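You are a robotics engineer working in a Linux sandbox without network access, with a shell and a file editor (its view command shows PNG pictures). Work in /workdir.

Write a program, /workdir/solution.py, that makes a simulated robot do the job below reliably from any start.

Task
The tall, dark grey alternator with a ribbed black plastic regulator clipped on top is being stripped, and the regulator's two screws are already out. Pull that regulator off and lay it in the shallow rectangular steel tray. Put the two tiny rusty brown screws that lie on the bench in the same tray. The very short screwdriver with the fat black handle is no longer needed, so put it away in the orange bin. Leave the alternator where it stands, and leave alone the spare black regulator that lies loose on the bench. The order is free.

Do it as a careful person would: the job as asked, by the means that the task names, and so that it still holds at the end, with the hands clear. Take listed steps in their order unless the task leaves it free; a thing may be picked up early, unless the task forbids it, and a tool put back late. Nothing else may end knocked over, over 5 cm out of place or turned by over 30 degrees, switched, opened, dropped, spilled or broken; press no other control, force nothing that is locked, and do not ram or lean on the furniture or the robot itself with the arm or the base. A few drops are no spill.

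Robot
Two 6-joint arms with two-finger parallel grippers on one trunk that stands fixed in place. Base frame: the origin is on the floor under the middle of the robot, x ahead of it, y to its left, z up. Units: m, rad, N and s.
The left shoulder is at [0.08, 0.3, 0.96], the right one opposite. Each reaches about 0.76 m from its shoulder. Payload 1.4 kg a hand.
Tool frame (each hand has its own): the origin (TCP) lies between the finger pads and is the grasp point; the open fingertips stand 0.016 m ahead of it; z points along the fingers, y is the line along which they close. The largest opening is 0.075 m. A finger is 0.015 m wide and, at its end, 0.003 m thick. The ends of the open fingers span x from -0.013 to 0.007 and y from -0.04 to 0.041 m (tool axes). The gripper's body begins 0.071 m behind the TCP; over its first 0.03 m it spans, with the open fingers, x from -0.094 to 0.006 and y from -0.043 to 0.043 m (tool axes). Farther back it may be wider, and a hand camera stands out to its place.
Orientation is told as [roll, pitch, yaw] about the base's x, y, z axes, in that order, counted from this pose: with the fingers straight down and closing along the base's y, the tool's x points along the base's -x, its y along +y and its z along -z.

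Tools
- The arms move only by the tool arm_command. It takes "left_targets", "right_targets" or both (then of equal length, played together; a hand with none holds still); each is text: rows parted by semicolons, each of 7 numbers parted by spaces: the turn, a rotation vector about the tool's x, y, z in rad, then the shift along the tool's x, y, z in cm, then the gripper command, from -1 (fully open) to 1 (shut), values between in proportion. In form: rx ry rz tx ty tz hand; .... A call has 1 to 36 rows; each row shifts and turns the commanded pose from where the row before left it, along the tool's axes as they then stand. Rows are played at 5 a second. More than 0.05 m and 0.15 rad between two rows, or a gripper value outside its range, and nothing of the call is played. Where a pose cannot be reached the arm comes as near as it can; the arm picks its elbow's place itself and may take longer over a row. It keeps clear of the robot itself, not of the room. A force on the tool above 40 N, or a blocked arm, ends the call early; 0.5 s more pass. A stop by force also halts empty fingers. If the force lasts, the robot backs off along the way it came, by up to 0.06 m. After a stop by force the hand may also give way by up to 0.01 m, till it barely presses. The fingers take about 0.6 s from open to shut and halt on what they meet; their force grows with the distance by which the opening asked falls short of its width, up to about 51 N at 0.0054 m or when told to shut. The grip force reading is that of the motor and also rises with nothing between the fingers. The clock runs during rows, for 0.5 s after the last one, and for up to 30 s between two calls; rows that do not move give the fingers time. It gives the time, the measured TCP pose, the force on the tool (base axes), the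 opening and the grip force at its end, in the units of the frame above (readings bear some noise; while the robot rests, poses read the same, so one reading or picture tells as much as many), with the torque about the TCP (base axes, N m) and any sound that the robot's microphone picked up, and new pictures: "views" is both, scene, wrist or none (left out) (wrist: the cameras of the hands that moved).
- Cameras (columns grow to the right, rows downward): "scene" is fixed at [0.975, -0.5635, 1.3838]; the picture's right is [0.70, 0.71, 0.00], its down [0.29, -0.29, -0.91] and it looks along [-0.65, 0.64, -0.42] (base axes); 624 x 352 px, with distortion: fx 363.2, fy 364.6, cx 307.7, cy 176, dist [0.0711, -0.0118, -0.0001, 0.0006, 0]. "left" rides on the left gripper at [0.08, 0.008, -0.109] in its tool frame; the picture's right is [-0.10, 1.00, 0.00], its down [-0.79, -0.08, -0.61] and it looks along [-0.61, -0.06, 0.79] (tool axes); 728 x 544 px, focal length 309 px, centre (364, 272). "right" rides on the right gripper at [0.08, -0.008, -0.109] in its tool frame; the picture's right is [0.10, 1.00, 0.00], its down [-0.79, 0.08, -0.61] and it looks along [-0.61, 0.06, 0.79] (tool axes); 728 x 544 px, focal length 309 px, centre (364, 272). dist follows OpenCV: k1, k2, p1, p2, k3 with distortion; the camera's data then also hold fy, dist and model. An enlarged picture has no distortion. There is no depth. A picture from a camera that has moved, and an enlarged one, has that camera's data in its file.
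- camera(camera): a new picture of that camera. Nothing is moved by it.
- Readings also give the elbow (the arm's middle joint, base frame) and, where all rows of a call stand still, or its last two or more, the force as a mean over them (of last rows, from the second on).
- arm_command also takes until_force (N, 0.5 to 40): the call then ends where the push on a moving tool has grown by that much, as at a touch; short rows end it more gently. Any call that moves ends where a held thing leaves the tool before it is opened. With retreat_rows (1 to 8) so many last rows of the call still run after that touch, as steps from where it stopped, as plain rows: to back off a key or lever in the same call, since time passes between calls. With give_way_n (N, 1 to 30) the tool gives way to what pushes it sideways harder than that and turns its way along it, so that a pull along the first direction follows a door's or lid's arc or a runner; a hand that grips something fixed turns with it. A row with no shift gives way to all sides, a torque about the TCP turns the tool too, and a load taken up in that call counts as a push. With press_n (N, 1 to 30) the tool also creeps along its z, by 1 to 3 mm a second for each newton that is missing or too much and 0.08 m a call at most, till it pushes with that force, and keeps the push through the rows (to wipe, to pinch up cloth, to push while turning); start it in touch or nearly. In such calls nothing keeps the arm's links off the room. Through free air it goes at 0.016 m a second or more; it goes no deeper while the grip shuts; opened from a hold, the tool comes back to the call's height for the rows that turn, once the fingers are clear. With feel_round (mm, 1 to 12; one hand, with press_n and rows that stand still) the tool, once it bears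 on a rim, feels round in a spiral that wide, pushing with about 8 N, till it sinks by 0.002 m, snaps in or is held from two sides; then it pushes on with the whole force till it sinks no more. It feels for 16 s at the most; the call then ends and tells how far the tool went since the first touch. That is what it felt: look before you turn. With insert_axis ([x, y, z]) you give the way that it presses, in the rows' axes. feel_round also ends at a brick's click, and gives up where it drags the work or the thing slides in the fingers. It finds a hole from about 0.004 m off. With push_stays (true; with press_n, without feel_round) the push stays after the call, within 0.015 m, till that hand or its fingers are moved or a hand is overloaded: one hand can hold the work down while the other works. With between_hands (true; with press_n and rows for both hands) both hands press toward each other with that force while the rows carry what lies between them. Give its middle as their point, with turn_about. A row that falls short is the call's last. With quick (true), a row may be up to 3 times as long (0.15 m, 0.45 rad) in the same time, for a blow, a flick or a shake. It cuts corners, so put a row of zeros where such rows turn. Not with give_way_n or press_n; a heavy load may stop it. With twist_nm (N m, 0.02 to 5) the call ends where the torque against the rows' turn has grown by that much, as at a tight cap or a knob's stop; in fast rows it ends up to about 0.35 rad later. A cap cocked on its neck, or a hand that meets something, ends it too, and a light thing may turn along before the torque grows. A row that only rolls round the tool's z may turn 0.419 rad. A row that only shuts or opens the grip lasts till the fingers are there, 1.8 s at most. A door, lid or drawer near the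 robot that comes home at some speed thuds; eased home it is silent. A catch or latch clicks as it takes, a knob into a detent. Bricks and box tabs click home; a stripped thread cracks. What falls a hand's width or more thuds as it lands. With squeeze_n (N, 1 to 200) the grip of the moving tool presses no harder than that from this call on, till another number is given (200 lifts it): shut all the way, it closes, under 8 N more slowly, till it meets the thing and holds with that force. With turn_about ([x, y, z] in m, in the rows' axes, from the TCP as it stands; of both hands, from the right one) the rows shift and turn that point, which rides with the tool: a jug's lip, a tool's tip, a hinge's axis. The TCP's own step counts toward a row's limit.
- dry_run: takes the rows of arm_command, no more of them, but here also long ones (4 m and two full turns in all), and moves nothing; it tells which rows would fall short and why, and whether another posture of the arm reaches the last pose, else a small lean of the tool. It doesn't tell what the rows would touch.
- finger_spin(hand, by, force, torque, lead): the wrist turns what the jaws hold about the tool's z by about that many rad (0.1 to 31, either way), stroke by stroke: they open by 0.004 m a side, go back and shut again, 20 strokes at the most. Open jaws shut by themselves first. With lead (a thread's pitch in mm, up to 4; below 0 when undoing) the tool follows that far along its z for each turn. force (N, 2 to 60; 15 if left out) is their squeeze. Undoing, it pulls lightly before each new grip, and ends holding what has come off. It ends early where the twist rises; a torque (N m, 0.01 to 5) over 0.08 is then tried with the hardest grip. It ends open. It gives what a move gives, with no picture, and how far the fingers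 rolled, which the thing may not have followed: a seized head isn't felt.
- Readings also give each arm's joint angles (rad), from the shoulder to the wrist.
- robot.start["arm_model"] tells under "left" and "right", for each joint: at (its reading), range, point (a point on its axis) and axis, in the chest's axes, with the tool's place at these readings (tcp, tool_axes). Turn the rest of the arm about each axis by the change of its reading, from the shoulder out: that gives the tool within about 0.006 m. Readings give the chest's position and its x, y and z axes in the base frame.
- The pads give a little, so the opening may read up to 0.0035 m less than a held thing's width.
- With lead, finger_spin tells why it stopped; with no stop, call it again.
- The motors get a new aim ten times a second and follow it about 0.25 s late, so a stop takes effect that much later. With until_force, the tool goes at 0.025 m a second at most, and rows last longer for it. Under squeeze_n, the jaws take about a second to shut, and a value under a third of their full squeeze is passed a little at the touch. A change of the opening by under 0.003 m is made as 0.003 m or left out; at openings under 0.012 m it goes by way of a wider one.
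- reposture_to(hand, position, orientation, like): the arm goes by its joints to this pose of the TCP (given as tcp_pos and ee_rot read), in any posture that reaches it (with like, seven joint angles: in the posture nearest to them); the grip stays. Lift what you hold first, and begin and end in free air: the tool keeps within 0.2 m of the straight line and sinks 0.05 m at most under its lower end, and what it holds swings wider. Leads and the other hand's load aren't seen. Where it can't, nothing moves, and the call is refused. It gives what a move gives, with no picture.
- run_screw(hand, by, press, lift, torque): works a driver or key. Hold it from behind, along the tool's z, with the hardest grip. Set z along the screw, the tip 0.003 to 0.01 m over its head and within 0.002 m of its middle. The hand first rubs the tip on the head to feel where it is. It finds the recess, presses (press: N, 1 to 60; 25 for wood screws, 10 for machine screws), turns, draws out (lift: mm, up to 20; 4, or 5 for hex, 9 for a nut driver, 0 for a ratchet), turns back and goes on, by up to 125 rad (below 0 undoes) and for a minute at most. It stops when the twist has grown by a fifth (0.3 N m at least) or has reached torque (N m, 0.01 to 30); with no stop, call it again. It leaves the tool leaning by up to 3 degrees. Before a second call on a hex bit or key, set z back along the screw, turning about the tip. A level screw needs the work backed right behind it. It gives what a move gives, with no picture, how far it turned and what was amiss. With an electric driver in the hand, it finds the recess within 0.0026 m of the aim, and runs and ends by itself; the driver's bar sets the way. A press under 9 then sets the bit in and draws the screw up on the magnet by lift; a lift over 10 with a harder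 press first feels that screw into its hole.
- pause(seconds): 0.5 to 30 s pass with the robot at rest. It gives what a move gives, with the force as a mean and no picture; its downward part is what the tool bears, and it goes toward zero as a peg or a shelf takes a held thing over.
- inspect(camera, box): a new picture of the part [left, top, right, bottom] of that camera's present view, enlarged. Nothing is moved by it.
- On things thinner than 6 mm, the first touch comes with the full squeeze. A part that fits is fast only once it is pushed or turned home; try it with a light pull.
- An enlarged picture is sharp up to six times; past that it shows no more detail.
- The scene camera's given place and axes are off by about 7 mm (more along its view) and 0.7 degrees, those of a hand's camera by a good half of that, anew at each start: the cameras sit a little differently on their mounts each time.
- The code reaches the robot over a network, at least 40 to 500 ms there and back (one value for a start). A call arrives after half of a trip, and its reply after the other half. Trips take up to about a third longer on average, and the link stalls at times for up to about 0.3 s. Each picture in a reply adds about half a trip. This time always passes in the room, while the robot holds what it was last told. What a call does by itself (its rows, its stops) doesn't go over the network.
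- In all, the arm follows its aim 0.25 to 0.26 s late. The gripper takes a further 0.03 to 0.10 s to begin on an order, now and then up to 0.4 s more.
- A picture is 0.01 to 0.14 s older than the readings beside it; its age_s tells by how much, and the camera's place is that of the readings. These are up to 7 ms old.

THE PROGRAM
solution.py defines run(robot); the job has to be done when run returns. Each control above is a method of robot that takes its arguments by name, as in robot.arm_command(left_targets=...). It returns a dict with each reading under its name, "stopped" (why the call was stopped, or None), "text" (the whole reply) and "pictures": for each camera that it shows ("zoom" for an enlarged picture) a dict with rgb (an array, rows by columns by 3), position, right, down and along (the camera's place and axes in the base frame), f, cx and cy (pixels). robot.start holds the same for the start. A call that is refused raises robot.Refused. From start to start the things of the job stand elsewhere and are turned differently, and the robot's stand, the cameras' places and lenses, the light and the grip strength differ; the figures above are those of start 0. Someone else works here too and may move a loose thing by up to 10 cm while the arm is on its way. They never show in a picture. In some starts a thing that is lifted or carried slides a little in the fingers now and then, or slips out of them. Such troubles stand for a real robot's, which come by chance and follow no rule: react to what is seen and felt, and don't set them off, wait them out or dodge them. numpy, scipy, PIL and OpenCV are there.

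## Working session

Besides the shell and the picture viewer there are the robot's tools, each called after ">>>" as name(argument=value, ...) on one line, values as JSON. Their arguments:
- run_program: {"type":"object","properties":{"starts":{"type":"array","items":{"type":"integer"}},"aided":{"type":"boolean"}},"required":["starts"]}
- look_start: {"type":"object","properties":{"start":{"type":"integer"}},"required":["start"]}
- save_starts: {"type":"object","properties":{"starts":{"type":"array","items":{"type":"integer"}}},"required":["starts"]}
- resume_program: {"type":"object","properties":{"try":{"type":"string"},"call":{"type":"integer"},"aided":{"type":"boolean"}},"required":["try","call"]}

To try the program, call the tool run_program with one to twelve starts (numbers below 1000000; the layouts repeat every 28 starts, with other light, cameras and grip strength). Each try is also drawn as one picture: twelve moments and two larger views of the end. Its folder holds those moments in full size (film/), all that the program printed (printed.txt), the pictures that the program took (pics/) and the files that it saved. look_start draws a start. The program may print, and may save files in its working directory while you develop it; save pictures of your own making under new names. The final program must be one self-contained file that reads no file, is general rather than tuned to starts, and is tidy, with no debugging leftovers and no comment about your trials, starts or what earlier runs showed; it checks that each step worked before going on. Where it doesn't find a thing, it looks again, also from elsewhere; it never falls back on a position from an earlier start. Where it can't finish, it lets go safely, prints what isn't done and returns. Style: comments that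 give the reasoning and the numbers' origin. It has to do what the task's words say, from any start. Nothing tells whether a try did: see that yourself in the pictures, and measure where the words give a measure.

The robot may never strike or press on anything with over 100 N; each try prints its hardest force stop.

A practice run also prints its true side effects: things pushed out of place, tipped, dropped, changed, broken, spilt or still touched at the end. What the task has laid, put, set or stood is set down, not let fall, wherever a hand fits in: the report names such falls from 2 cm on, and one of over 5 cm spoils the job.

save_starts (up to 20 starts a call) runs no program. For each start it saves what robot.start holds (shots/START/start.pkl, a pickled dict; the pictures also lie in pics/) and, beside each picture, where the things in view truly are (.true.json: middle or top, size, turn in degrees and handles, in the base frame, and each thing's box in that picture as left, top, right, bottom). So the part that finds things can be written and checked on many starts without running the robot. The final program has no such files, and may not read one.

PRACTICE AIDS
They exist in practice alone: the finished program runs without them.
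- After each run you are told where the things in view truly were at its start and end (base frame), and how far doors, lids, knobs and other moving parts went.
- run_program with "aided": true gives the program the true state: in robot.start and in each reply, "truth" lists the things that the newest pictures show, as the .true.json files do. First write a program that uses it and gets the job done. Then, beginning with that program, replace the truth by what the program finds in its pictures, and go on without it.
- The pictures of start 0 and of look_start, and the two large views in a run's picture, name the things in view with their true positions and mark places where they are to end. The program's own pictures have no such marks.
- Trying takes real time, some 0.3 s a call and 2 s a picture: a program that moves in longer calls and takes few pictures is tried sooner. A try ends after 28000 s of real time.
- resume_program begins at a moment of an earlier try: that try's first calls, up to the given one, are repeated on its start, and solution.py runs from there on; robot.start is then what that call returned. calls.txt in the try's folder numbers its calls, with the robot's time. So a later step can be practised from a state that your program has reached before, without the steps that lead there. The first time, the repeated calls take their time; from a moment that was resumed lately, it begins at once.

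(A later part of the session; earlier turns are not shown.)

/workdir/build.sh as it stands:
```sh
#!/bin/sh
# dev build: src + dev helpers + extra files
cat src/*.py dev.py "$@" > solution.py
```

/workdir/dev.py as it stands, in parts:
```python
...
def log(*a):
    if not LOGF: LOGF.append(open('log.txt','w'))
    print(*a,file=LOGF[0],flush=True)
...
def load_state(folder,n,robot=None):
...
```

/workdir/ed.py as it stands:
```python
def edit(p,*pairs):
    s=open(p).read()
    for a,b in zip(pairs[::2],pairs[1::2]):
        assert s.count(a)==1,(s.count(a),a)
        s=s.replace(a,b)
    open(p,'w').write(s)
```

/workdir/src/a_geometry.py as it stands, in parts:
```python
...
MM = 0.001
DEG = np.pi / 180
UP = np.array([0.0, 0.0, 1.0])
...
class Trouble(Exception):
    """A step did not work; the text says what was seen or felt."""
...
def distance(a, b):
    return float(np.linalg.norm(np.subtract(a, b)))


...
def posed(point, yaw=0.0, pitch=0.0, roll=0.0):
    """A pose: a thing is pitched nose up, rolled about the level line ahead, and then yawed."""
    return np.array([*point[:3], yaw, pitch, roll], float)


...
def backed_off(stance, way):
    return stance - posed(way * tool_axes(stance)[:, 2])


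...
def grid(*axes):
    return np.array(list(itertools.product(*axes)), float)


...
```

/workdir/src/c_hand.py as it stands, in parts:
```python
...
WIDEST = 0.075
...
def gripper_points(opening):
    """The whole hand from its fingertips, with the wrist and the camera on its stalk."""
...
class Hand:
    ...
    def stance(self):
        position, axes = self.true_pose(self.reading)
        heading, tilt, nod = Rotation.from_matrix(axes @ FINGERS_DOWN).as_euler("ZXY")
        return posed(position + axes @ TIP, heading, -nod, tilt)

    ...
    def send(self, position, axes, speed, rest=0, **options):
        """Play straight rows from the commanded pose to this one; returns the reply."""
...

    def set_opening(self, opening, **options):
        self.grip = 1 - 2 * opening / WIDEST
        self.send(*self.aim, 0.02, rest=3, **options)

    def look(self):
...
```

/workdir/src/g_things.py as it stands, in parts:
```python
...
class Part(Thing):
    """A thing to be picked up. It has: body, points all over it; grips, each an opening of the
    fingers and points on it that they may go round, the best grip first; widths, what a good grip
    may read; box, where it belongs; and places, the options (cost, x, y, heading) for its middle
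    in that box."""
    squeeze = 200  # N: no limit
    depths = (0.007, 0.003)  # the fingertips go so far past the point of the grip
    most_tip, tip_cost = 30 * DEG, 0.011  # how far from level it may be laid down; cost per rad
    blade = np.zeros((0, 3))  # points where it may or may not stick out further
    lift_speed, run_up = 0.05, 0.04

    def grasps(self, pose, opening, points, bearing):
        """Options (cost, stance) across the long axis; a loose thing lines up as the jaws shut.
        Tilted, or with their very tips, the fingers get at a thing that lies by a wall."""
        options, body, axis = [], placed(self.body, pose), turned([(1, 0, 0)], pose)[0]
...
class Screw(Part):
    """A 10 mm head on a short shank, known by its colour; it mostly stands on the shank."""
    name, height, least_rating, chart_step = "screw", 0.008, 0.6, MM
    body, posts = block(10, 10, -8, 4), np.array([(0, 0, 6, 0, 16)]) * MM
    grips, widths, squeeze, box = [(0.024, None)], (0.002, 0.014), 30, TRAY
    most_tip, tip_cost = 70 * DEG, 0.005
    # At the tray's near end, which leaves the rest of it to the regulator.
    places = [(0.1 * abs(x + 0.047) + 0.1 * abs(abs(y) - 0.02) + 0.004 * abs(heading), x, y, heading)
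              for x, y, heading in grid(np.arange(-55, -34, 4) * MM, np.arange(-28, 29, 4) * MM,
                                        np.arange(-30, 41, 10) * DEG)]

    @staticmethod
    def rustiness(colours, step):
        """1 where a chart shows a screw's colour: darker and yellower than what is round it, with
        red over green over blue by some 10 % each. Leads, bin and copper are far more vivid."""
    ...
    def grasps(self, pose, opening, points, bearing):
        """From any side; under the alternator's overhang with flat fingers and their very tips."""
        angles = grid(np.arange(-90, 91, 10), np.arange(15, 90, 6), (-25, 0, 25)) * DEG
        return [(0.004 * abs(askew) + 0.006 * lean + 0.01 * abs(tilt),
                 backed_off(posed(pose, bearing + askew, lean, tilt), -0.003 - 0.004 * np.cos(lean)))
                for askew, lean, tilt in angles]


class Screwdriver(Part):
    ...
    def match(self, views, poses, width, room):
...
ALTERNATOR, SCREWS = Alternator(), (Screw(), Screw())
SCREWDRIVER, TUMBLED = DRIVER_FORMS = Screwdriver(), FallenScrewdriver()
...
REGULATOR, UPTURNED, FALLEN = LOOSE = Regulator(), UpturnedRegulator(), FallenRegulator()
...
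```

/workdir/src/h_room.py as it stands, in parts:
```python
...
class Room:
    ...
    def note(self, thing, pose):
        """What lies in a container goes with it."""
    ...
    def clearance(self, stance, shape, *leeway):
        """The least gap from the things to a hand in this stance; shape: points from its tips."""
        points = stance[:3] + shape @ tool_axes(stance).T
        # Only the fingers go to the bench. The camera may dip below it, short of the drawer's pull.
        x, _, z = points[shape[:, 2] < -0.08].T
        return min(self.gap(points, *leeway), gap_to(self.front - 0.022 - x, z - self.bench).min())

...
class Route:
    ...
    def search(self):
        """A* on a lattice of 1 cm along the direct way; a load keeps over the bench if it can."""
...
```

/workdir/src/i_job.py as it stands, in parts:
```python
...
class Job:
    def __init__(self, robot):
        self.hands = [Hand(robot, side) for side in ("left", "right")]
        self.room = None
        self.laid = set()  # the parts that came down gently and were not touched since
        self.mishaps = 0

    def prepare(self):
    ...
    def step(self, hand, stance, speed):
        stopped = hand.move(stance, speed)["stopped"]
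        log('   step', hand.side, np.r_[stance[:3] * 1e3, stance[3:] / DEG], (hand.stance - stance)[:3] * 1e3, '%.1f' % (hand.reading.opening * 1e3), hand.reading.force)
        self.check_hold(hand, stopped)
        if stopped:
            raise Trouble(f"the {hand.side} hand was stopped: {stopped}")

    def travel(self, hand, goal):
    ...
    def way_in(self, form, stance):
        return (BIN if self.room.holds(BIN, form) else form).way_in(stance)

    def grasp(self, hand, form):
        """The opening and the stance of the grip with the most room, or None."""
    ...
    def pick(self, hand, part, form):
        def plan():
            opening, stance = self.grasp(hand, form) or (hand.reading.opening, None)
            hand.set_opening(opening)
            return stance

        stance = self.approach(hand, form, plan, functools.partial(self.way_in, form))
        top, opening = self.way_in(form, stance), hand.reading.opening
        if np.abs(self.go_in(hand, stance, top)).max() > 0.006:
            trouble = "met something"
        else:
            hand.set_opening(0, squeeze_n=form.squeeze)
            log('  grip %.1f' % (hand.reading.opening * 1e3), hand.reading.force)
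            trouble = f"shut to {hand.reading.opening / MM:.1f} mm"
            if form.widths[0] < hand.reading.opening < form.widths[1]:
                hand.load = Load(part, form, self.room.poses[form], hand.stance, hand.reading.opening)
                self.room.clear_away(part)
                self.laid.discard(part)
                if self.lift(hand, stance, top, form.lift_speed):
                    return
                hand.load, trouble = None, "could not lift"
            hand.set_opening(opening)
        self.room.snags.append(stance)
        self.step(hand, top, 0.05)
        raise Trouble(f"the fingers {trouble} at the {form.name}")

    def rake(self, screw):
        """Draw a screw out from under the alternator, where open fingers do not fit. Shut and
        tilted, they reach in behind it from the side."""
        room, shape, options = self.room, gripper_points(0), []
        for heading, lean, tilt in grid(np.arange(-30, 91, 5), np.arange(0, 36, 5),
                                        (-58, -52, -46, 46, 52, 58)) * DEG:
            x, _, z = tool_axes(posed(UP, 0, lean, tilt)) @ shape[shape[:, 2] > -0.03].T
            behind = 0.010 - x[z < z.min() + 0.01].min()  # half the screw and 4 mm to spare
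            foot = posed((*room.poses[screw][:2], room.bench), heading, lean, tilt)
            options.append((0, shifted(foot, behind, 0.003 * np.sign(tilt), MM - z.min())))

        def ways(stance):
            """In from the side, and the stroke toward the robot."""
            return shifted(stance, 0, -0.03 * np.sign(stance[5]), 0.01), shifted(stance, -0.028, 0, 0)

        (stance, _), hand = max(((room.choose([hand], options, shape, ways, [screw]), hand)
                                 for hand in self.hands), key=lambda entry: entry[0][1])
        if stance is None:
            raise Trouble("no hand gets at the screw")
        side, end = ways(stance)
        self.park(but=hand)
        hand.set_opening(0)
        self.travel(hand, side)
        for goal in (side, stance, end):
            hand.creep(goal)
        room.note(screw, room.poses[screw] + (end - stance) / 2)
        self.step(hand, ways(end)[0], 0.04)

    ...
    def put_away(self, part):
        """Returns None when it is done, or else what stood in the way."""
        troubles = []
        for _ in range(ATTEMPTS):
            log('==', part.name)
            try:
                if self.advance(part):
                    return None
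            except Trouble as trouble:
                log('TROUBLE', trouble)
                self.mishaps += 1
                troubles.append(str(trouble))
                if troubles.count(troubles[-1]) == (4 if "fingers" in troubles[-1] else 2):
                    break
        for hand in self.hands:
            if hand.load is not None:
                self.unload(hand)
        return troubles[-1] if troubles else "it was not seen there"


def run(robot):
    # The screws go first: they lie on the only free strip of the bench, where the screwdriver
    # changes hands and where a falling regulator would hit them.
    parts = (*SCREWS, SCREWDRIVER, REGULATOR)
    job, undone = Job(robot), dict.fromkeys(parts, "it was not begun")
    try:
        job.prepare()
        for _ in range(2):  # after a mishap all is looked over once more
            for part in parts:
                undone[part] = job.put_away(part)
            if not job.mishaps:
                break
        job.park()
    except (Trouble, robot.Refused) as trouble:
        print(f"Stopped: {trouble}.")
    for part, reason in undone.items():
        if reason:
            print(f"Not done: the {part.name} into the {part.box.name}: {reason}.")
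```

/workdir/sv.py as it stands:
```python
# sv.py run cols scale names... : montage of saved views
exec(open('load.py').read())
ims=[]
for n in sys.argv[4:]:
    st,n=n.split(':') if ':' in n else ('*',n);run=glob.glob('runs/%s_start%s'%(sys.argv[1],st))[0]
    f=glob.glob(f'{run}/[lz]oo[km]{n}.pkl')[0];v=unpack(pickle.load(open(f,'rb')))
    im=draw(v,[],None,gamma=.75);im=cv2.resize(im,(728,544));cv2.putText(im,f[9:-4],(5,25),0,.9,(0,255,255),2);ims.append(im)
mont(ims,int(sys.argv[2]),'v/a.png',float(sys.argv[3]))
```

```bash
cd /workdir && cat > t49.py <<'E'
import glob,re,numpy as np
rows=[]
for f in sorted(glob.glob('runs/*/log.txt')):
    if int(f[5:8])<14: continue
    cur=None;st=None;fz=None
    for l in open(f):
        if l.startswith('=='): cur=l.strip()[3:]
        if cur!='screw': continue
        if re.match(r'  find screw [36]',l): fz=' '.join(re.findall(r'([\d.]+) \[ *-?\d+ +-?\d+ +(\d+)\]',l)[0]) if '[' in l else None
        if l.startswith('  stance') and 'array' in l: st=re.search(r'\[(.*)\]',l)[1].replace(' ','')
        if l.startswith('  grip'): rows.append((f[5:-8],float(l.split()[1]),fz,st))
g=np.array([r[1] for r in rows]);print(len(g),np.histogram(g,[0,2,4,6,8,9.3,11,14])[0])
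for r in rows:
    if not 8.3<r[1]<9.3: print(*r)
print(sum(r[2] and r[2][-1] in '3456' for r in rows))
E
python t49.py; python sv.py 046 3 0.7 105:15 105:19 105:23; ls runs/046_start105 | grep zoom
```

```text
zoom15.pkl
zoom20.pkl
zoom25.pklTraceback (most recent call last):
  File "/workdir/t49.py", line 9, in <module>
    if re.match(r'  find screw [36]',l): fz=' '.join(re.findall(r'([\d.]+) \[ *-?\d+ +-?\d+ +(\d+)\]',l)[0]) if '[' in l else None
                                                     ~~~~~~~~~~~~~~~~~~~~~~~~~~~~~~~~~~~~~~~~~~~~~~~~~~~^^^
IndexError: list index out of range
```

View /workdir/v/a.png

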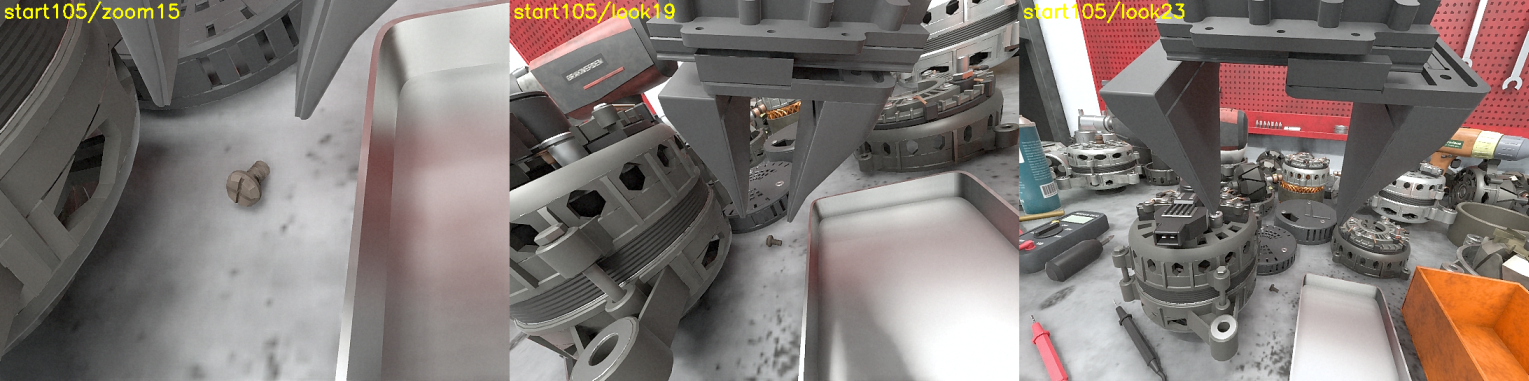

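```bash
cd /workdir && sed -i 's/fz=.*$/fz=(re.findall(r"\\[ *-?\\d+ +-?\\d+ +(\\d+)",l) or ["?"])[0]/' t49.py && python t49.py
```

```text
Traceback (most recent call last):
  File "/workdir/t49.py", line 5, in <module>
    cur=None;st=None;fz=(re.findall(r"\[ *-?\d+ +-?\d+ +(\d+)",l) or ["?"])[0]
                                                               ^
NameError: name 'l' is not defined
```

```bash
cd /workdir && sed -i '5s/fz=.*$/fz=None/' t49.py && python t49.py
```

```text
70 [ 9  2  0  0 49  0  3]
016_start7 14.9 887 460.7,-110.3,990.4,-7.1,20.
021_start15 32.0 882 507.9,-9.5,972.3,-0.4,35.,0.
021_start15 29.2 882 414.7,81.2,972.3,13.6,35.,0.
021_start15 31.5 882 508.9,-9.5,972.3,-0.5,35.,0.
021_start15 0.0 882 414.7,81.2,972.3,13.6,35.,0.
021_start15 32.0 882 508.9,-7.7,972.3,-0.3,35.,0.
021_start15 31.7 882 508.9,-9.5,972.3,-0.5,35.,0.
021_start15 31.7 882 508.9,-10.4,972.3,-0.6,35.,0.
027_start17 3.2 889 512.5,-111.8,887.8,2.7,33.,0.
027_start19 0.0 885 500.9,39.3,886.,17.7,69.,0.
027_start20 11.9 880 478.2,-24.9,878.7,33.3,39.,0.
027_start20 12.2 884 508.4,-159.6,877.3,87.1,21.,0.
027_start20 8.3 884 461.2,-120.6,878.2,24.1,33.,0.
028_start24 12.3 882 470.7,-56.2,881.1,-38.9,33.,0.
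028_start26 0.0 885 558.7,-60.5,879.5,5.7,27.,0.
044_start105 0.7 885 472.2,-12.7,885.6,5.1,87.,0.
044_start109 0.0 876 519.7,-172.9,879.3,5.8,33.,-25.
044_start109 3.0 880 516.4,-175.1,878.,15.6,15.,-25.
046_start105 0.0 885 462.1,-8.1,885.6,16.1,87.,0.
046_start105 0.0 885 543.4,-37.,886.9,8.4,15.,25.
046_start105 0.0 889 554.9,-36.9,887.3,7.8,21.,25.
046_start105 0.0 885 560.1,-34.8,887.8,17.8,27.,25.
27
```

```bash
cd /workdir && python - <<'E'
from ed import edit
edit('src/g_things.py','''        """From any side; under the alternator's overhang with flat fingers and their very tips."""
        angles = grid(np.arange(-90, 91, 10), np.arange(15, 90, 6), (-25, 0, 25)) * DEG
        return [(0.004 * abs(askew) + 0.006 * lean + 0.01 * abs(tilt),
                 backed_off(posed(pose, bearing + askew, lean, tilt), -0.003 - 0.004 * np.cos(lean)))
                for askew, lean, tilt in angles]
''','''        """From any side, and under the alternator with flat fingers. The very tips would shoot it
        off like a cherry stone."""
        angles = grid(np.arange(-90, 91, 10), np.arange(15, 90, 6), (-25, 0, 25)) * DEG
        return [(0.004 * abs(askew) + 0.006 * lean + 0.015 * abs(tilt),
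                 backed_off(posed(pose, bearing + askew, lean, tilt), -0.007))
                for askew, lean, tilt in angles]
''','''    squeeze = 200  # N: no limit
''','''    squeeze, sink = 200, 0  # N, here no limit; and how far the hand goes down as it shuts
''','''    most_tip, tip_cost = 70 * DEG, 0.005
''','''    most_tip, tip_cost, sink = 70 * DEG, 0.005, 0.005  # the fingertips sweep along the bench
''')
edit('src/c_hand.py','''    def set_opening(self, opening, **options):
        self.grip = 1 - 2 * opening / WIDEST
        self.send(*self.aim, 0.02, rest=3, **options)
''','''    def set_opening(self, opening, sink=0, **options):
        self.grip = 1 - 2 * opening / WIDEST
        self.send(self.aim[0] - sink * UP, self.aim[1], 0.03, rest=3, **options)
''')
edit('src/i_job.py','hand.set_opening(0, squeeze_n=form.squeeze)','hand.set_opening(0, form.sink, squeeze_n=form.squeeze)')
E
cat > t50.py <<'E'
exec(open('load.py').read())
run,n=[('runs/044_start105',18),('runs/044_start110',18)][int(sys.argv[1])]
job=load_state(run,n);room=job.room;log=lambda *a:None
ax=np.array(room.posts[ALTERNATOR][0][:2]);S=SCREWS[0]
class Stop(Exception): pass
def park(but=None): raise Stop(but.side)
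job.park=park
print(run,ax);print('   ',*['%-9d'%r for r in range(70,115,8)])
for a in (180,195,205,215,225,235,250,265,285):
  row=[]
  for r in range(70,115,8):
    p=np.r_[ax+r*MM*np.array([np.cos(a*DEG),np.sin(a*DEG)]),room.bench+.004];room.note(S,posed(p))
    t='-'
    for h in job.hands[::-1]:
        g=job.grasp(h,S)
        if g: t='%s%d/%d:%d'%(h.side[0],g[1][4]/DEG+.5,round(g[1][5]/DEG),room.clearance(g[1],gripper_points(g[0]),[S])*1e3);break
    else:
        try: job.rake(S)
        except Stop as e: t='rake '+str(e)[0]
        except Trouble: pass
    row.append('%-9s'%t)
  print(a,*row,flush=True)
E
(python t50.py 0 > /tmp/a.txt 2>&1 &) ; python t50.py 1; sleep 8; cat /tmp/a.txt
```

```text
runs/044_start110 [0.6 0.1]
    70        78        86        94        102       110      
180 r81/0:11  r63/0:11  r63/0:12  r57/0:11  r57/0:18  r51/0:15 
195 r81/0:7   r81/0:12  r69/0:11  r57/0:11  r51/0:11  r63/0:12 
205 r87/0:2   r81/0:4   r81/0:8   r81/0:11  r81/0:11  r63/0:12 
215 -         r87/0:1   r87/0:4   r81/0:7   r81/0:7   r57/0:2  
225 -         rake r    rake r    rake l    r81/0:1   r51/0:2  
235 rake r    rake r    r45/25:1  r33/25:3  r27/25:3  r45/-25:5
250 rake r    -         r27/25:7  r33/25:2  r27/-25:1 r33/-25:2
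265 rake r    -         r39/25:4  -         -         -        
285 rake r    -         -         -         -         -        
runs/044_start105 [0.5 0. ]
    70        78        86        94        102       110      
180 r81/0:11  r75/0:12  r63/0:12  r63/0:11  r57/0:17  r51/0:12 
195 r81/0:7   r81/0:13  r69/0:11  r57/0:11  r51/0:12  r63/0:12 
205 r87/0:4   r81/0:6   r81/0:10  r81/0:11  r81/0:12  r63/0:11 
215 rake l    r87/0:2   r87/0:4   r81/0:5   r81/0:11  r69/0:11 
225 rake r    rake r    rake r    r87/0:2   r81/0:5   r81/0:9  
235 rake r    rake r    r45/25:1  r33/25:2  r15/25:4  r45/-25:7
250 rake r    r45/25:1  r15/25:6  r33/25:2  r27/-25:1 r33/-25:1
265 rake r    -         r39/25:4  -         -         -        
285 rake r    -         r27/25:3  -         -         -        
```

```bash
cd /workdir && python - <<'E'
from ed import edit
edit('src/i_job.py','''                                        (-58, -52, -46, 46, 52, 58)) * DEG:''','''                                        np.outer((1, -1), (20, 35, 46, 52, 58)).flat) * DEG:''')
E
./build.sh
```

```text
(no output)
```

>>> run_program(starts=[137,133,138,112])

```text
start 137: the program ran to its end; ended at 361 s after 217 calls; force stops 0; side effects: none; picture: runs/047_start137/film.png
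truly, at the start (base frame, m): worn regulator middle [0.598, 0.036, 1.022], turned -78.0 degrees; steel parts tray top [0.61, -0.125, 0.883], turned 0.0 degrees; regulator screw middle [0.511, -0.079, 0.886], turned 75.0 degrees; steel parts tray middle [0.61, -0.125, 0.891], turned 0.0 degrees; regulator screw middle [0.503, -0.047, 0.886], turned -170.0 degrees; stubby screwdriver middle [0.645, 0.237, 0.896], turned -90.0 degrees; orange parts bin middle [0.59, -0.25, 0.915], turned 0.0 degrees; red test lead middle [0.501, 0.185, 0.831]; black test lead middle [0.501, 0.154, 0.806]; red test probe middle [0.534, 0.151, 0.885], turned -22.0 degrees; red tool tin middle [0.571, 0.413, 0.892], turned -19.0 degrees; cross-peen hammer middle [0.56, -0.535, 0.894], turned -102.0 degrees; multimeter dial middle [0.653, 0.312, 0.915], turned to 0.0 degrees (shut -100.0, open 100.0); red tin lid middle [0.591, 0.469, 0.892], turned to 180.0 degrees (shut 0.0, open 180.0); digital multimeter middle [0.662, 0.313, 0.901], turned -86.0 degrees; black test probe middle [0.569, 0.089, 0.885], turned -26.0 degrees
truly, at the end (base frame, m): worn regulator middle [0.631, -0.126, 0.902], turned -90.0 degrees; steel parts tray top [0.609, -0.125, 0.883], turned 0.0 degrees; regulator screw middle [0.63, -0.143, 0.888], turned 55.0 degrees; steel parts tray middle [0.609, -0.125, 0.891], turned 0.0 degrees; regulator screw middle [0.561, -0.102, 0.89], turned 160.0 degrees; stubby screwdriver middle [0.59, -0.25, 0.899], turned -92.0 degrees; orange parts bin middle [0.59, -0.25, 0.915], turned 0.0 degrees; red test probe middle [0.534, 0.151, 0.885], turned -22.0 degrees; cross-peen hammer middle [0.56, -0.535, 0.894], turned -102.0 degrees; red tool tin middle [0.571, 0.413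, 0.892], turned -19.0 degrees; red test lead middle [0.501, 0.185, 0.831]; multimeter dial middle [0.653, 0.312, 0.915], turned to 0.0 degrees (shut -100.0, open 100.0); red tin lid middle [0.591, 0.469, 0.892], turned to 180.0 degrees (shut 0.0, open 180.0); black test lead middle [0.501, 0.154, 0.806]; digital multimeter middle [0.662, 0.313, 0.901], turned -86.0 degrees; black test probe middle [0.569, 0.089, 0.885], turned -26.0 degrees
truly, parts that move: multimeter dial turns from -100 (shut) to 100 (open) degrees: 0 at the start, 0 to 0 on the way, 0 at the end; red tin lid turns from 0 (shut) to 180 (open) degrees: 180 at the start, 180 to 180 on the way, 180 at the end; small bench drawer slides from 0 (shut) to 320 (open) mm: 0 at the start, 0 to 0 on the way, 0 at the end; wrench socket turns from 0 (shut) to 360 (open) degrees: 0 at the start, 0 to 0 on the way, 0 at the end; wrench direction switch slides from -3 (shut) to 3 (open) mm: -3 at the start, -3 to -3 on the way, -3 at the end; yellow hold button slides from 0 (shut) to 2 (open) mm: -0 at the start, -0 to -0 on the way, -0 at the end; battery release button slides from 0 (shut) to 2 (open) mm: -0 at the start, -0 to -0 on the way, -0 at the end; wrench trigger slides from 0 (shut) to 7 (open) mm: -0 at the start, -0 to -0 on the way, -0 at the end

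start 133: the program ran to its end; ended at 403 s after 213 calls; force stops 0; side effects: none; picture: runs/047_start133/film.png
truly, at the start (base frame, m): worn regulator middle [0.498, 0.036, 1.022], turned -78.0 degrees; steel parts tray top [0.51, -0.125, 0.883], turned 0.0 degrees; regulator screw middle [0.404, -0.078, 0.886], turned -27.0 degrees; steel parts tray middle [0.51, -0.125, 0.891], turned 0.0 degrees; regulator screw middle [0.416, -0.13, 0.886], turned 169.0 degrees; stubby screwdriver middle [0.545, 0.237, 0.896], turned -90.0 degrees; orange parts bin middle [0.49, -0.25, 0.915], turned 0.0 degrees; red test lead middle [0.401, 0.185, 0.831]; black test lead middle [0.401, 0.154, 0.806]; red test probe middle [0.434, 0.151, 0.885], turned -22.0 degrees; red tool tin middle [0.471, 0.413, 0.892], turned -19.0 degrees; cross bit middle [0.463, 0.424, 0.89], turned -105.0 degrees; cross-peen hammer middle [0.46, -0.535, 0.894], turned -102.0 degrees; red tin lid middle [0.491, 0.469, 0.892], turned to 180.0 degrees (shut 0.0, open 180.0); digital multimeter middle [0.562, 0.313, 0.901], turned -86.0 degrees; black test probe middle [0.469, 0.089, 0.885], turned -26.0 degrees
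truly, at the end (base frame, m): worn regulator middle [0.527, -0.125, 0.898], turned -91.0 degrees; steel parts tray top [0.51, -0.125, 0.883], turned 0.0 degrees; regulator screw middle [0.468, -0.139, 0.888], turned 26.0 degrees; steel parts tray middle [0.51, -0.125, 0.891], turned 0.0 degrees; regulator screw middle [0.459, -0.105, 0.888], turned -175.0 degrees; stubby screwdriver middle [0.486, -0.249, 0.899], turned -89.0 degrees; orange parts bin middle [0.49, -0.25, 0.915], turned 0.0 degrees; red tool tin middle [0.471, 0.413, 0.892], turned -19.0 degrees; cross bit middle [0.463, 0.424, 0.89], turned -105.0 degrees; cross-peen hammer middle [0.46, -0.535, 0.894], turned -102.0 degrees; red test probe middle [0.434, 0.151, 0.885], turned -22.0 degrees; red test lead middle [0.401, 0.185, 0.831]; digital multimeter middle [0.562, 0.313, 0.901], turned -86.0 degrees; red tin lid middle [0.491, 0.469, 0.892], turned to 180.0 degrees (shut 0.0, open 180.0); wrench socket middle [0.637, 0.263, 1.07], turned to 0.0 degrees (shut 0.0, open 360.0); black test probe middle [0.469, 0.089, 0.885], turned -26.0 degrees
truly, parts that move: red tin lid turns from 0 (shut) to 180 (open) degrees: 180 at the start, 180 to 180 on the way, 180 at the end; multimeter dial turns from -100 (shut) to 100 (open) degrees: 0 at the start, 0 to 0 on the way, 0 at the end; wrench socket turns from 0 (shut) to 360 (open) degrees: 0 at the start, 0 to 0 on the way, 0 at the end; yellow hold button slides from 0 (shut) to 2 (open) mm: -0 at the start, -0 to -0 on the way, -0 at the end; wrench trigger slides from 0 (shut) to 7 (open) mm: -0 at the start, -0 to -0 on the way, -0 at the end; battery release button slides from 0 (shut) to 2 (open) mm: -0 at the start, -0 to -0 on the way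, -0 at the end; wrench direction switch slides from -3 (shut) to 3 (open) mm: -3 at the start, -3 to -3 on the way, -3 at the end; small bench drawer slides from 0 (shut) to 320 (open) mm: 0 at the start, 0 to 0 on the way, 0 at the end

start 138: the program ran to its end; ended at 440 s after 239 calls; force stops 0; side effects: none; picture: runs/047_start138/film.png
truly, at the start (base frame, m): worn regulator middle [0.598, 0.086, 1.022], turned -78.0 degrees; regulator screw middle [0.51, -0.027, 0.886], turned -143.0 degrees; steel parts tray middle [0.61, -0.075, 0.891], turned 0.0 degrees; regulator screw middle [0.52, 0.0, 0.886], turned -90.0 degrees; stubby screwdriver middle [0.645, 0.287, 0.896], turned -90.0 degrees; orange parts bin middle [0.59, -0.2, 0.915], turned 0.0 degrees; red test lead middle [0.501, 0.235, 0.831]; black test lead middle [0.501, 0.204, 0.806]; cross-peen hammer middle [0.56, -0.485, 0.894], turned -102.0 degrees; black test probe middle [0.569, 0.139, 0.885], turned -26.0 degrees; red tool tin middle [0.571, 0.463, 0.892], turned -19.0 degrees; cross bit middle [0.563, 0.474, 0.89], turned -105.0 degrees; flat bit middle [0.601, 0.457, 0.89], turned -117.0 degrees; multimeter dial middle [0.653, 0.362, 0.915], turned to 0.0 degrees (shut -100.0, open 100.0); digital multimeter middle [0.662, 0.363, 0.901], turned -86.0 degrees; red tin lid middle [0.591, 0.519, 0.892], turned to 180.0 degrees (shut 0.0, open 180.0)
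truly, at the end (base frame, m): worn regulator middle [0.625, -0.075, 0.898], turned -90.0 degrees; steel parts tray top [0.61, -0.075, 0.883], turned 0.0 degrees; regulator screw middle [0.57, -0.091, 0.89], turned -164.0 degrees; steel parts tray middle [0.61, -0.075, 0.891], turned 0.0 degrees; regulator screw middle [0.56, -0.057, 0.89], turned -101.0 degrees; stubby screwdriver middle [0.588, -0.199, 0.899], turned -91.0 degrees; orange parts bin middle [0.59, -0.2, 0.915], turned 0.0 degrees; red test probe middle [0.534, 0.201, 0.885], turned -22.0 degrees; red test lead middle [0.501, 0.235, 0.831]; cross-peen hammer middle [0.56, -0.485, 0.894], turned -102.0 degrees; black test lead middle [0.501, 0.204, 0.806]; black test probe middle [0.569, 0.139, 0.885], turned -26.0 degrees; red tool tin middle [0.571, 0.463, 0.892], turned -19.0 degrees; multimeter dial middle [0.653, 0.362, 0.915], turned to 0.0 degrees (shut -100.0, open 100.0); dirty alternator middle [0.625, 0.092, 0.956], turned -78.0 degrees; digital multimeter middle [0.662, 0.363, 0.901], turned -86.0 degrees
truly, parts that move: multimeter dial turns from -100 (shut) to 100 (open) degrees: 0 at the start, 0 to 0 on the way, 0 at the end; red tin lid turns from 0 (shut) to 180 (open) degrees: 180 at the start, 180 to 180 on the way, 180 at the end; small bench drawer slides from 0 (shut) to 320 (open) mm: 0 at the start, 0 to 0 on the way, 0 at the end; wrench socket turns from 0 (shut) to 360 (open) degrees: 0 at the start, 0 to 0 on the way, 0 at the end; wrench trigger slides from 0 (shut) to 7 (open) mm: -0 at the start, -0 to -0 on the way, -0 at the end; yellow hold button slides from 0 (shut) to 2 (open) mm: -0 at the start, -0 to -0 on the way, -0 at the end; battery release button slides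 from 0 (shut) to 2 (open) mm: -0 at the start, -0 to -0 on the way, -0 at the end; wrench direction switch slides from -3 (shut) to 3 (open) mm: -3 at the start, -3 to -3 on the way, -3 at the end

start 112: the program ran to its end; ended at 416 s after 221 calls; force stops 0; side effects: none; picture: runs/047_start112/film.png
truly, at the start (base frame, m): worn regulator middle [0.548, 0.036, 1.022], turned -78.0 degrees; steel parts tray top [0.56, -0.125, 0.883], turned 0.0 degrees; regulator screw middle [0.463, -0.066, 0.886], turned -129.0 degrees; steel parts tray middle [0.56, -0.125, 0.891], turned 0.0 degrees; regulator screw middle [0.452, -0.028, 0.886], turned 103.0 degrees; stubby screwdriver middle [0.595, 0.237, 0.896], turned -90.0 degrees; orange parts bin middle [0.54, -0.25, 0.915], turned 0.0 degrees; red test lead middle [0.451, 0.185, 0.831]; red tool tin middle [0.521, 0.413, 0.892], turned -19.0 degrees; black test lead middle [0.451, 0.154, 0.806]; red test probe middle [0.484, 0.151, 0.885], turned -22.0 degrees; multimeter dial middle [0.603, 0.312, 0.915], turned to 0.0 degrees (shut -100.0, open 100.0); digital multimeter middle [0.612, 0.313, 0.901], turned -86.0 degrees; red tin lid middle [0.541, 0.469, 0.892], turned to 180.0 degrees (shut 0.0, open 180.0); black test probe middle [0.519, 0.089, 0.885], turned -26.0 degrees; cross-peen hammer middle [0.51, -0.535, 0.894], turned -102.0 degrees
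truly, at the end (base frame, m): worn regulator middle [0.577, -0.126, 0.898], turned -90.0 degrees; steel parts tray top [0.56, -0.125, 0.883], turned 0.0 degrees; regulator screw middle [0.512, -0.14, 0.89], turned -109.0 degrees; steel parts tray middle [0.56, -0.125, 0.891], turned 0.0 degrees; regulator screw middle [0.516, -0.105, 0.888], turned 41.0 degrees; stubby screwdriver middle [0.536, -0.249, 0.899], turned -90.0 degrees; orange parts bin middle [0.54, -0.25, 0.915], turned 0.0 degrees; red test probe middle [0.484, 0.151, 0.885], turned -22.0 degrees; red tool tin middle [0.521, 0.413, 0.892], turned -19.0 degrees; cross-peen hammer middle [0.51, -0.535, 0.894], turned -102.0 degrees; red test lead middle [0.451, 0.185, 0.831]; multimeter dial middle [0.603, 0.312, 0.915], turned to 0.0 degrees (shut -100.0, open 100.0); red tin lid middle [0.541, 0.469, 0.892], turned to 180.0 degrees (shut 0.0, open 180.0); digital multimeter middle [0.612, 0.313, 0.901], turned -86.0 degrees; black test lead middle [0.451, 0.154, 0.806]; black test probe middle [0.519, 0.089, 0.885], turned -26.0 degrees
truly, parts that move: multimeter dial turns from -100 (shut) to 100 (open) degrees: 0 at the start, 0 to 0 on the way, 0 at the end; red tin lid turns from 0 (shut) to 180 (open) degrees: 180 at the start, 180 to 180 on the way, 180 at the end; wrench socket turns from 0 (shut) to 360 (open) degrees: 0 at the start, 0 to 0 on the way, 0 at the end; wrench trigger slides from 0 (shut) to 7 (open) mm: -0 at the start, -0 to -0 on the way, -0 at the end; small bench drawer slides from 0 (shut) to 320 (open) mm: 0 at the start, 0 to 0 on the way, 0 at the end; wrench direction switch slides from -3 (shut) to 3 (open) mm: -3 at the start, -3 to -3 on the way, -3 at the end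; yellow hold button slides from 0 (shut) to 2 (open) mm: -0 at the start, -0 to -0 on the way, -0 at the end; battery release button slides from 0 (shut) to 2 (open) mm: -0 at the start, -0 to -0 on the way, -0 at the end
```

```bash
cd /workdir; for s in 137 133 138 112; do echo "--$s"; grep -e TROUBLE -e STOPPED -e grip runs/047_start$s/log.txt | cut -c1-110; done; grep -v -e creep -e look -e route runs/047_start137/log.txt | grep -B14 -A22 -m1 STOPPED | cut -c1-150; grep -A3 "picked regulator" runs/047_start137/log.txt | cut -c1-150
```

```text
--137
  grip 8.6 [-1.  -0.7  3. ]
  grip 8.8 [3.1 2.3 5.1]
  grip 25.7 [-5.1  0.2  0.2]
  grip 25.7 [-0.8  0.2  1.3]
  grip 40.8 [5.3 5.6 2.2]
--133
  grip 9.4 [-0.9  0.7  5.8]
  grip 8.6 [-3.8 -3.2  4. ]
  grip 25.9 [-5.   0.5 -0.6]
  grip 25.6 [0.7 1.3 1.9]
  grip 40.7 [0.7 1.9 0.1]
--138
  grip 8.7 [-2.3 -1.1  1.6]
  grip 8.7 [-2.8 -0.4 -0.2]
  grip 25.8 [ 2.5  0.3 -0.1]
  grip 25.7 [-0.9  0.4 -0.3]
  grip 40.6 [-1.2 -2.   0.3]
--112
  grip 8.5 [2.1 2.5 5.1]
  grip 8.9 [ 0.4 -0.4  1.9]
  grip 26.0 [-2.5 -0.7  0.7]
  grip 26.1 [-3.6 -3.  -0.4]
  grip 40.6 [ 2.   0.9 -0.6]
STATE 192 picked regulator right
  stance right (array([ 617.9, -123.4,  895.7,   -1.2,   42.2,    0. ]), 'room 12.2')
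  route 536
   step right [ 595.6   -2.6 1064.2    9.3   53.9   -0.1] [-2.7  1.  -0.3] 40.8 [-7.4 -4.2 -5.8]
```

```bash
cd /workdir && grep -v -e creep -e look -e route -e step -e 'find orange' runs/047_start137/log.txt | sed -n 8,75p | cut -c1-150 | grep -v "room [0-9][0-9]\.[0-9]')$XX" | head -48
```

```text
== screw
STATE 18 advance screw
  find steel tray 3 0.70 [ 610 -121  895] [0 0 0] | 0.70 [ 610 -121  895] [0 0 0] | 0.26 [ 590 -121  895] [0 0 0]
  find screw 3 1.35 [511 -74 882] [0 0 0] | 1.25 [513 -72 878] [0 0 0] | 0.33 [609   9 882] [0 0 0]
  find steel tray 1 0.62 [ 616 -122  895] [0 0 0] | 0.62 [ 616 -122  895] [0 0 0] | 0.21 [ 577 -122  895] [1 0 0]
   zoom05 right
  find screw 1 1.13 [518 -73 882] [0 0 0] | 0.82 [517 -39 878] [0 0 0] | 0.79 [524 -72 878] [0 0 0]
   sideways 0.3
  grip 8.6 [-1.  -0.7  3. ]
   lift [-1.5 -2.9 -3.8] 8.6 [-6.9 -3.9 -2.7]
STATE 40 picked screw right
  find steel tray 1 0.67 [ 613 -123  895] [0 0 0] | 0.67 [ 613 -123  895] [0 0 0] | 0.35 [ 591 -123  895] [0 0 0]
== screw
STATE 56 advance screw
  find steel tray 3 0.69 [ 610 -122  895] [0 0 0] | 0.69 [ 610 -122  895] [0 0 0] | 0.29 [ 592 -122  895] [0 0 0]
  find screw 3 1.20 [ 568 -133  882] [0 0 0] | 0.97 [ 571 -132  878] [0 0 0] | 0.46 [618  15 878] [0 0 0]
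== screw
STATE 63 advance screw
  find steel tray 3 0.71 [ 609 -120  895] [0 0 0] | 0.71 [ 609 -120  895] [0 0 0] | 0.27 [ 588 -120  895] [0 0 0]
  find screw 3 1.31 [504 -41 882] [0 0 0] | 1.19 [506 -40 878] [0 0 0] | 0.31 [664   8 878] [0 0 0]
  find steel tray 1 0.75 [ 610 -122  895] [0 0 0] | 0.75 [ 610 -122  895] [0 0 0] | 0.27 [ 586 -122  895] [0 0 0]
   zoom14 right
  find screw 1 1.39 [509 -39 878] [0 0 0] | 1.37 [505 -41 882] [0 0 0] | 0.18 [566 -43 878] [0 0 0]
   sideways 1.1
  grip 8.8 [3.1 2.3 5.1]
   lift [-1.9  1.2  2.7] 8.8 [-9.5 -4.  -3. ]
STATE 82 picked screw right
  find steel tray 1 0.73 [ 613 -123  895] [0 0 0] | 0.73 [ 613 -123  895] [0 0 0] | 0.32 [ 594 -123  895] [0 0 0]
== screw
STATE 93 advance screw
  find steel tray 3 0.64 [ 611 -122  895] [0 0 0] | 0.64 [ 610 -122  895] [0 0 0] | 0.26 [ 593 -122  895] [0 0 0]
  find screw 3 1.15 [566 -96 882] [0 0 0] | 0.89 [569 -96 878] [0 0 0] | 0.86 [ 630 -137  882] [0 0 0]
== screwdriver
STATE 100 advance screwdriver
  find screwdriver 3 0.60 [633 242 890] [0 0 0] | 0.60 [634 242 890] [0 0 0] | 0.17 [619  94 890] [-174    0    0]
  find fallen screwdriver 3 0.42 [637 244 887] [2 0 0] | 0.25 [599 100 896] [124  36   0] | 0.25 [595 104 900] [-58 -36   0]
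  find steel tray 1 0.12 [696  45 895] [-51   0   0]
  find screwdriver 1 0.90 [630 242 890] [0 0 0] | 0.90 [630 242 890] [0 0 0] | 0.17 [639 289 890] [-10   0   0]
   sideways 0.0
  grip 25.7 [-5.1  0.2  0.2]
   lift [ 0.5  3.3 -9.4] 25.7 [-0.9  0.7 -1.7]
STATE 118 picked screwdriver left
  find steel tray 1 0.18 [530 -75 895] [-1  0  0] | 0.16 [ 606 -118  895] [1 0 0] | 0.15 [566 -76 895] [-2  0  0]
== screwdriver
```

```bash
cd /workdir && python - <<'E'
from ed import edit
edit('src/i_job.py','''        for _ in range(2):  # after a mishap all is looked over once more
            for part in parts:
                undone[part] = job.put_away(part)
            if not job.mishaps:
                break
''','''        # Laid things may be moved too. So the screws are checked before the regulator joins them,
        # and all is looked over until a round passes in which nothing had to be touched.
        for order in ((*SCREWS, SCREWDRIVER, *SCREWS, REGULATOR), parts, parts):
            job.touched = False
            for part in order:
                undone[part] = job.put_away(part)
            if not job.touched:
                break
''','''        self.mishaps = 0
''','''        self.touched = False
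''','''                self.mishaps += 1
''','','''        top, opening = self.way_in(form, stance), hand.reading.opening
''','''        top, opening, self.touched = self.way_in(form, stance), hand.reading.opening, True
''','''        if stopped:
            raise Trouble(f"the {hand.side} hand was stopped: {stopped}")
''','''        if stopped or distance(hand.stance[:3], stance[:3]) > 0.03:
            raise Trouble(f"the {hand.side} hand was held up")
''')
E
./build.sh exp_state.py; printf '028_start24 151 SCREWDRIVER drop 186\n' > res.txt
```

```text
(no output)
```

>>> resume_program(try="028_start24", call=151)

```text
start 24: the program ran to its end; ended at 376 s after 57 calls; force stops 0; side effects: none; picture: runs/048_start24/film.png
truly, at the start (base frame, m): worn regulator middle [0.548, 0.036, 1.022], turned -78.0 degrees; regulator screw middle [0.46, -0.118, 0.886], turned -35.0 degrees; steel parts tray middle [0.56, -0.125, 0.891], turned 0.0 degrees; regulator screw middle [0.467, -0.07, 0.886], turned -102.0 degrees; stubby screwdriver middle [0.595, 0.237, 0.896], turned -90.0 degrees; orange parts bin middle [0.54, -0.25, 0.915], turned 0.0 degrees; red test lead middle [0.451, 0.185, 0.831]; red tool tin middle [0.521, 0.413, 0.892], turned -19.0 degrees; cross bit middle [0.513, 0.424, 0.89], turned -105.0 degrees; black test lead middle [0.451, 0.154, 0.806]; red test probe middle [0.484, 0.151, 0.885], turned -22.0 degrees; multimeter dial middle [0.603, 0.312, 0.915], turned to 0.0 degrees (shut -100.0, open 100.0); digital multimeter middle [0.612, 0.313, 0.901], turned -86.0 degrees; red tin lid middle [0.541, 0.469, 0.892], turned to 180.0 degrees (shut 0.0, open 180.0); black test probe middle [0.519, 0.089, 0.885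], turned -26.0 degrees; cross-peen hammer middle [0.51, -0.535, 0.894], turned -102.0 degrees
truly, at the end (base frame, m): worn regulator middle [0.548, 0.036, 1.022], turned -78.0 degrees; steel parts tray top [0.56, -0.125, 0.883], turned 0.0 degrees; steel parts tray middle [0.56, -0.125, 0.891], turned 0.0 degrees; regulator screw middle [0.494, -0.086, 0.89], turned 134.0 degrees; stubby screwdriver middle [0.534, -0.248, 0.897], turned 1.0 degrees; orange parts bin middle [0.54, -0.25, 0.915], turned 0.0 degrees; cross bit middle [0.513, 0.41, 0.89], turned -103.0 degrees; red test probe middle [0.484, 0.151, 0.885], turned -22.0 degrees; cross bit middle [0.513, 0.424, 0.89], turned -105.0 degrees; red tool tin middle [0.521, 0.413, 0.892], turned -19.0 degrees; cross-peen hammer middle [0.51, -0.535, 0.894], turned -102.0 degrees; red test lead middle [0.451, 0.185, 0.831]; flat bit middle [0.552, 0.396, 0.89], turned -113.0 degrees; flat bit middle [0.551, 0.407, 0.89], turned -117.0 degrees; multimeter dial middle [0.603, 0.312, 0.915], turned to 0.0 degrees (shut -100.0, open 100.0); red tin lid middle [0.541, 0.469, 0.892], turned to 180.0 degrees (shut 0.0, open 180.0)
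truly, parts that move: multimeter dial turns from -100 (shut) to 100 (open) degrees: 0 at the start, 0 to 0 on the way, 0 at the end; red tin lid turns from 0 (shut) to 180 (open) degrees: 180 at the start, 180 to 180 on the way, 180 at the end; small bench drawer slides from 0 (shut) to 320 (open) mm: 0 at the start, 0 to 0 on the way, 0 at the end
['028_start24', '151', 'SCREWDRIVER', 'drop', '186']
DROP at [ 539.8 -170.8  957.9]
None
```

```bash
cd /workdir && cat > lg2.sh <<'E'
#!/bin/sh
# medium log: lg2.sh RUN [n]
cat runs/$1*/log.txt | grep -v -e creep -e look -e zoom -e route -e step -e 'find orange' -e 'find steel' -e STATE -e TEXT | awk '/stance/{p=$0;if(/None/)n++;next} /grip|sideways|TROUBLE/{if(p)print p;p=""} {print}' | cut -c1-${3:-125} | head -${2:-50}
E
chmod +x lg2.sh; ./lg2.sh 048
```

```text
RES ['028_start24', '151', 'SCREWDRIVER', 'drop', '186']
  find screwdriver 14 0.59 [573 236 894] [0 0 0] | 0.23 [575 399 894] [143   0   0] | 0.09 [ 482 -269  894] [93  0  0]
== screwdriver
DROP at [ 539.8 -170.8  957.9]
  stance right (array([ 521.1, -248.9,  892. ,    0.5,   20.6,    0. ]), 'room 6.3')
TROUBLE the screwdriver slipped out of the fingers
== screwdriver
  find screwdriver 3 0.50 [ 522 -113  894] [-34   0   0] | 0.12 [640 -63 894] [-16   0   0] | 0.03 [ 437 -243  894] [-73   0 
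  find fallen screwdriver 3 0.50 [ 518 -115  900] [-28  -8   0] | 0.31 [ 503 -131  923] [172  28   0] | 0.18 [ 498 -138  931]
  find screwdriver 6 0.71 [ 521 -112  894] [-34   0   0] | 0.15 [556 -12 894] [6 0 0] | 0.11 [ 452 -216  894] [90  0  0]
  find fallen screwdriver 6 0.71 [ 521 -112  894] [-32  -2   0]
  find screwdriver 1 1.14 [ 520 -112  894] [-34   0   0] | 0.76 [ 520 -111  894] [-214    0    0] | 0.23 [ 493 -159  894] [4 
  stance right (array([ 563. , -140.5,  884.8,  -34. ,   30. ,    0. ]), 'room 15.7')
   sideways -0.3
  grip 6.5 [2.3 2.1 2.2]
   lift [ 0.1 -0.6  1.6] 6.5 [-8.1 -4.1 -2.8]
== screwdriver
  find screwdriver 3 1.37 [ 514 -247  894] [1 0 0] | 1.37 [ 514 -247  894] [1 0 0] | 1.36 [ 514 -247  894] [1 0 0]
  find fallen screwdriver 3 0.94 [ 515 -247  894] [ 0 -4  0] | 0.34 [ 453 -243  891] [-92   4   0] | 0.02 [ 533 -247  889] [1
```

```bash
cd /workdir && printf '028_start24 151 SCREWDRIVER drop 208\n028_start24 151 SCREWDRIVER drop 220\n028_start24 151 SCREWDRIVER drop 235\n028_start24 151 SCREWDRIVER drop 258\n' > res.txt
```

```text
(no output)
```

>>> resume_program(try="028_start24", call=151)

```text
start 24: the program ran to its end; ended at 457 s after 76 calls; force stops 0; side effects: none; picture: runs/049_start24/film.png
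truly, at the start (base frame, m): worn regulator middle [0.548, 0.036, 1.022], turned -78.0 degrees; regulator screw middle [0.46, -0.118, 0.886], turned -35.0 degrees; steel parts tray middle [0.56, -0.125, 0.891], turned 0.0 degrees; regulator screw middle [0.467, -0.07, 0.886], turned -102.0 degrees; stubby screwdriver middle [0.595, 0.237, 0.896], turned -90.0 degrees; orange parts bin middle [0.54, -0.25, 0.915], turned 0.0 degrees; red test lead middle [0.451, 0.185, 0.831]; red tool tin middle [0.521, 0.413, 0.892], turned -19.0 degrees; cross bit middle [0.513, 0.424, 0.89], turned -105.0 degrees; black test lead middle [0.451, 0.154, 0.806]; red test probe middle [0.484, 0.151, 0.885], turned -22.0 degrees; multimeter dial middle [0.603, 0.312, 0.915], turned to 0.0 degrees (shut -100.0, open 100.0); digital multimeter middle [0.612, 0.313, 0.901], turned -86.0 degrees; red tin lid middle [0.541, 0.469, 0.892], turned to 180.0 degrees (shut 0.0, open 180.0); black test probe middle [0.519, 0.089, 0.885], turned -26.0 degrees; cross-peen hammer middle [0.51, -0.535, 0.894], turned -102.0 degrees
truly, at the end (base frame, m): worn regulator middle [0.548, 0.036, 1.022], turned -78.0 degrees; steel parts tray top [0.549, -0.127, 0.883], turned 7.0 degrees; regulator screw middle [0.501, -0.096, 0.888], turned -142.0 degrees; steel parts tray middle [0.549, -0.127, 0.891], turned 7.0 degrees; regulator screw middle [0.573, -0.143, 0.888], turned 1.0 degrees; stubby screwdriver middle [0.515, -0.253, 0.897], turned -179.0 degrees; orange parts bin middle [0.539, -0.254, 0.915], turned 1.0 degrees; cross bit middle [0.513, 0.41, 0.89], turned -103.0 degrees; red test probe middle [0.484, 0.151, 0.885], turned -22.0 degrees; cross bit middle [0.513, 0.424, 0.89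], turned -105.0 degrees; red tool tin middle [0.521, 0.413, 0.892], turned -19.0 degrees; cross-peen hammer middle [0.51, -0.535, 0.894], turned -102.0 degrees; red test lead middle [0.451, 0.185, 0.831]; flat bit middle [0.552, 0.396, 0.89], turned -113.0 degrees; flat bit middle [0.551, 0.407, 0.89], turned -117.0 degrees; multimeter dial middle [0.603, 0.312, 0.915], turned to 0.0 degrees (shut -100.0, open 100.0)
truly, parts that move: multimeter dial turns from -100 (shut) to 100 (open) degrees: 0 at the start, 0 to 0 on the way, 0 at the end; red tin lid turns from 0 (shut) to 180 (open) degrees: 180 at the start, 180 to 180 on the way, 180 at the end; small bench drawer slides from 0 (shut) to 320 (open) mm: 0 at the start, 0 to 0 on the way, 0 at the end
['028_start24', '151', 'SCREWDRIVER', 'drop', '208']
DROP at [ 546.4 -178.1  972.8]
None
```

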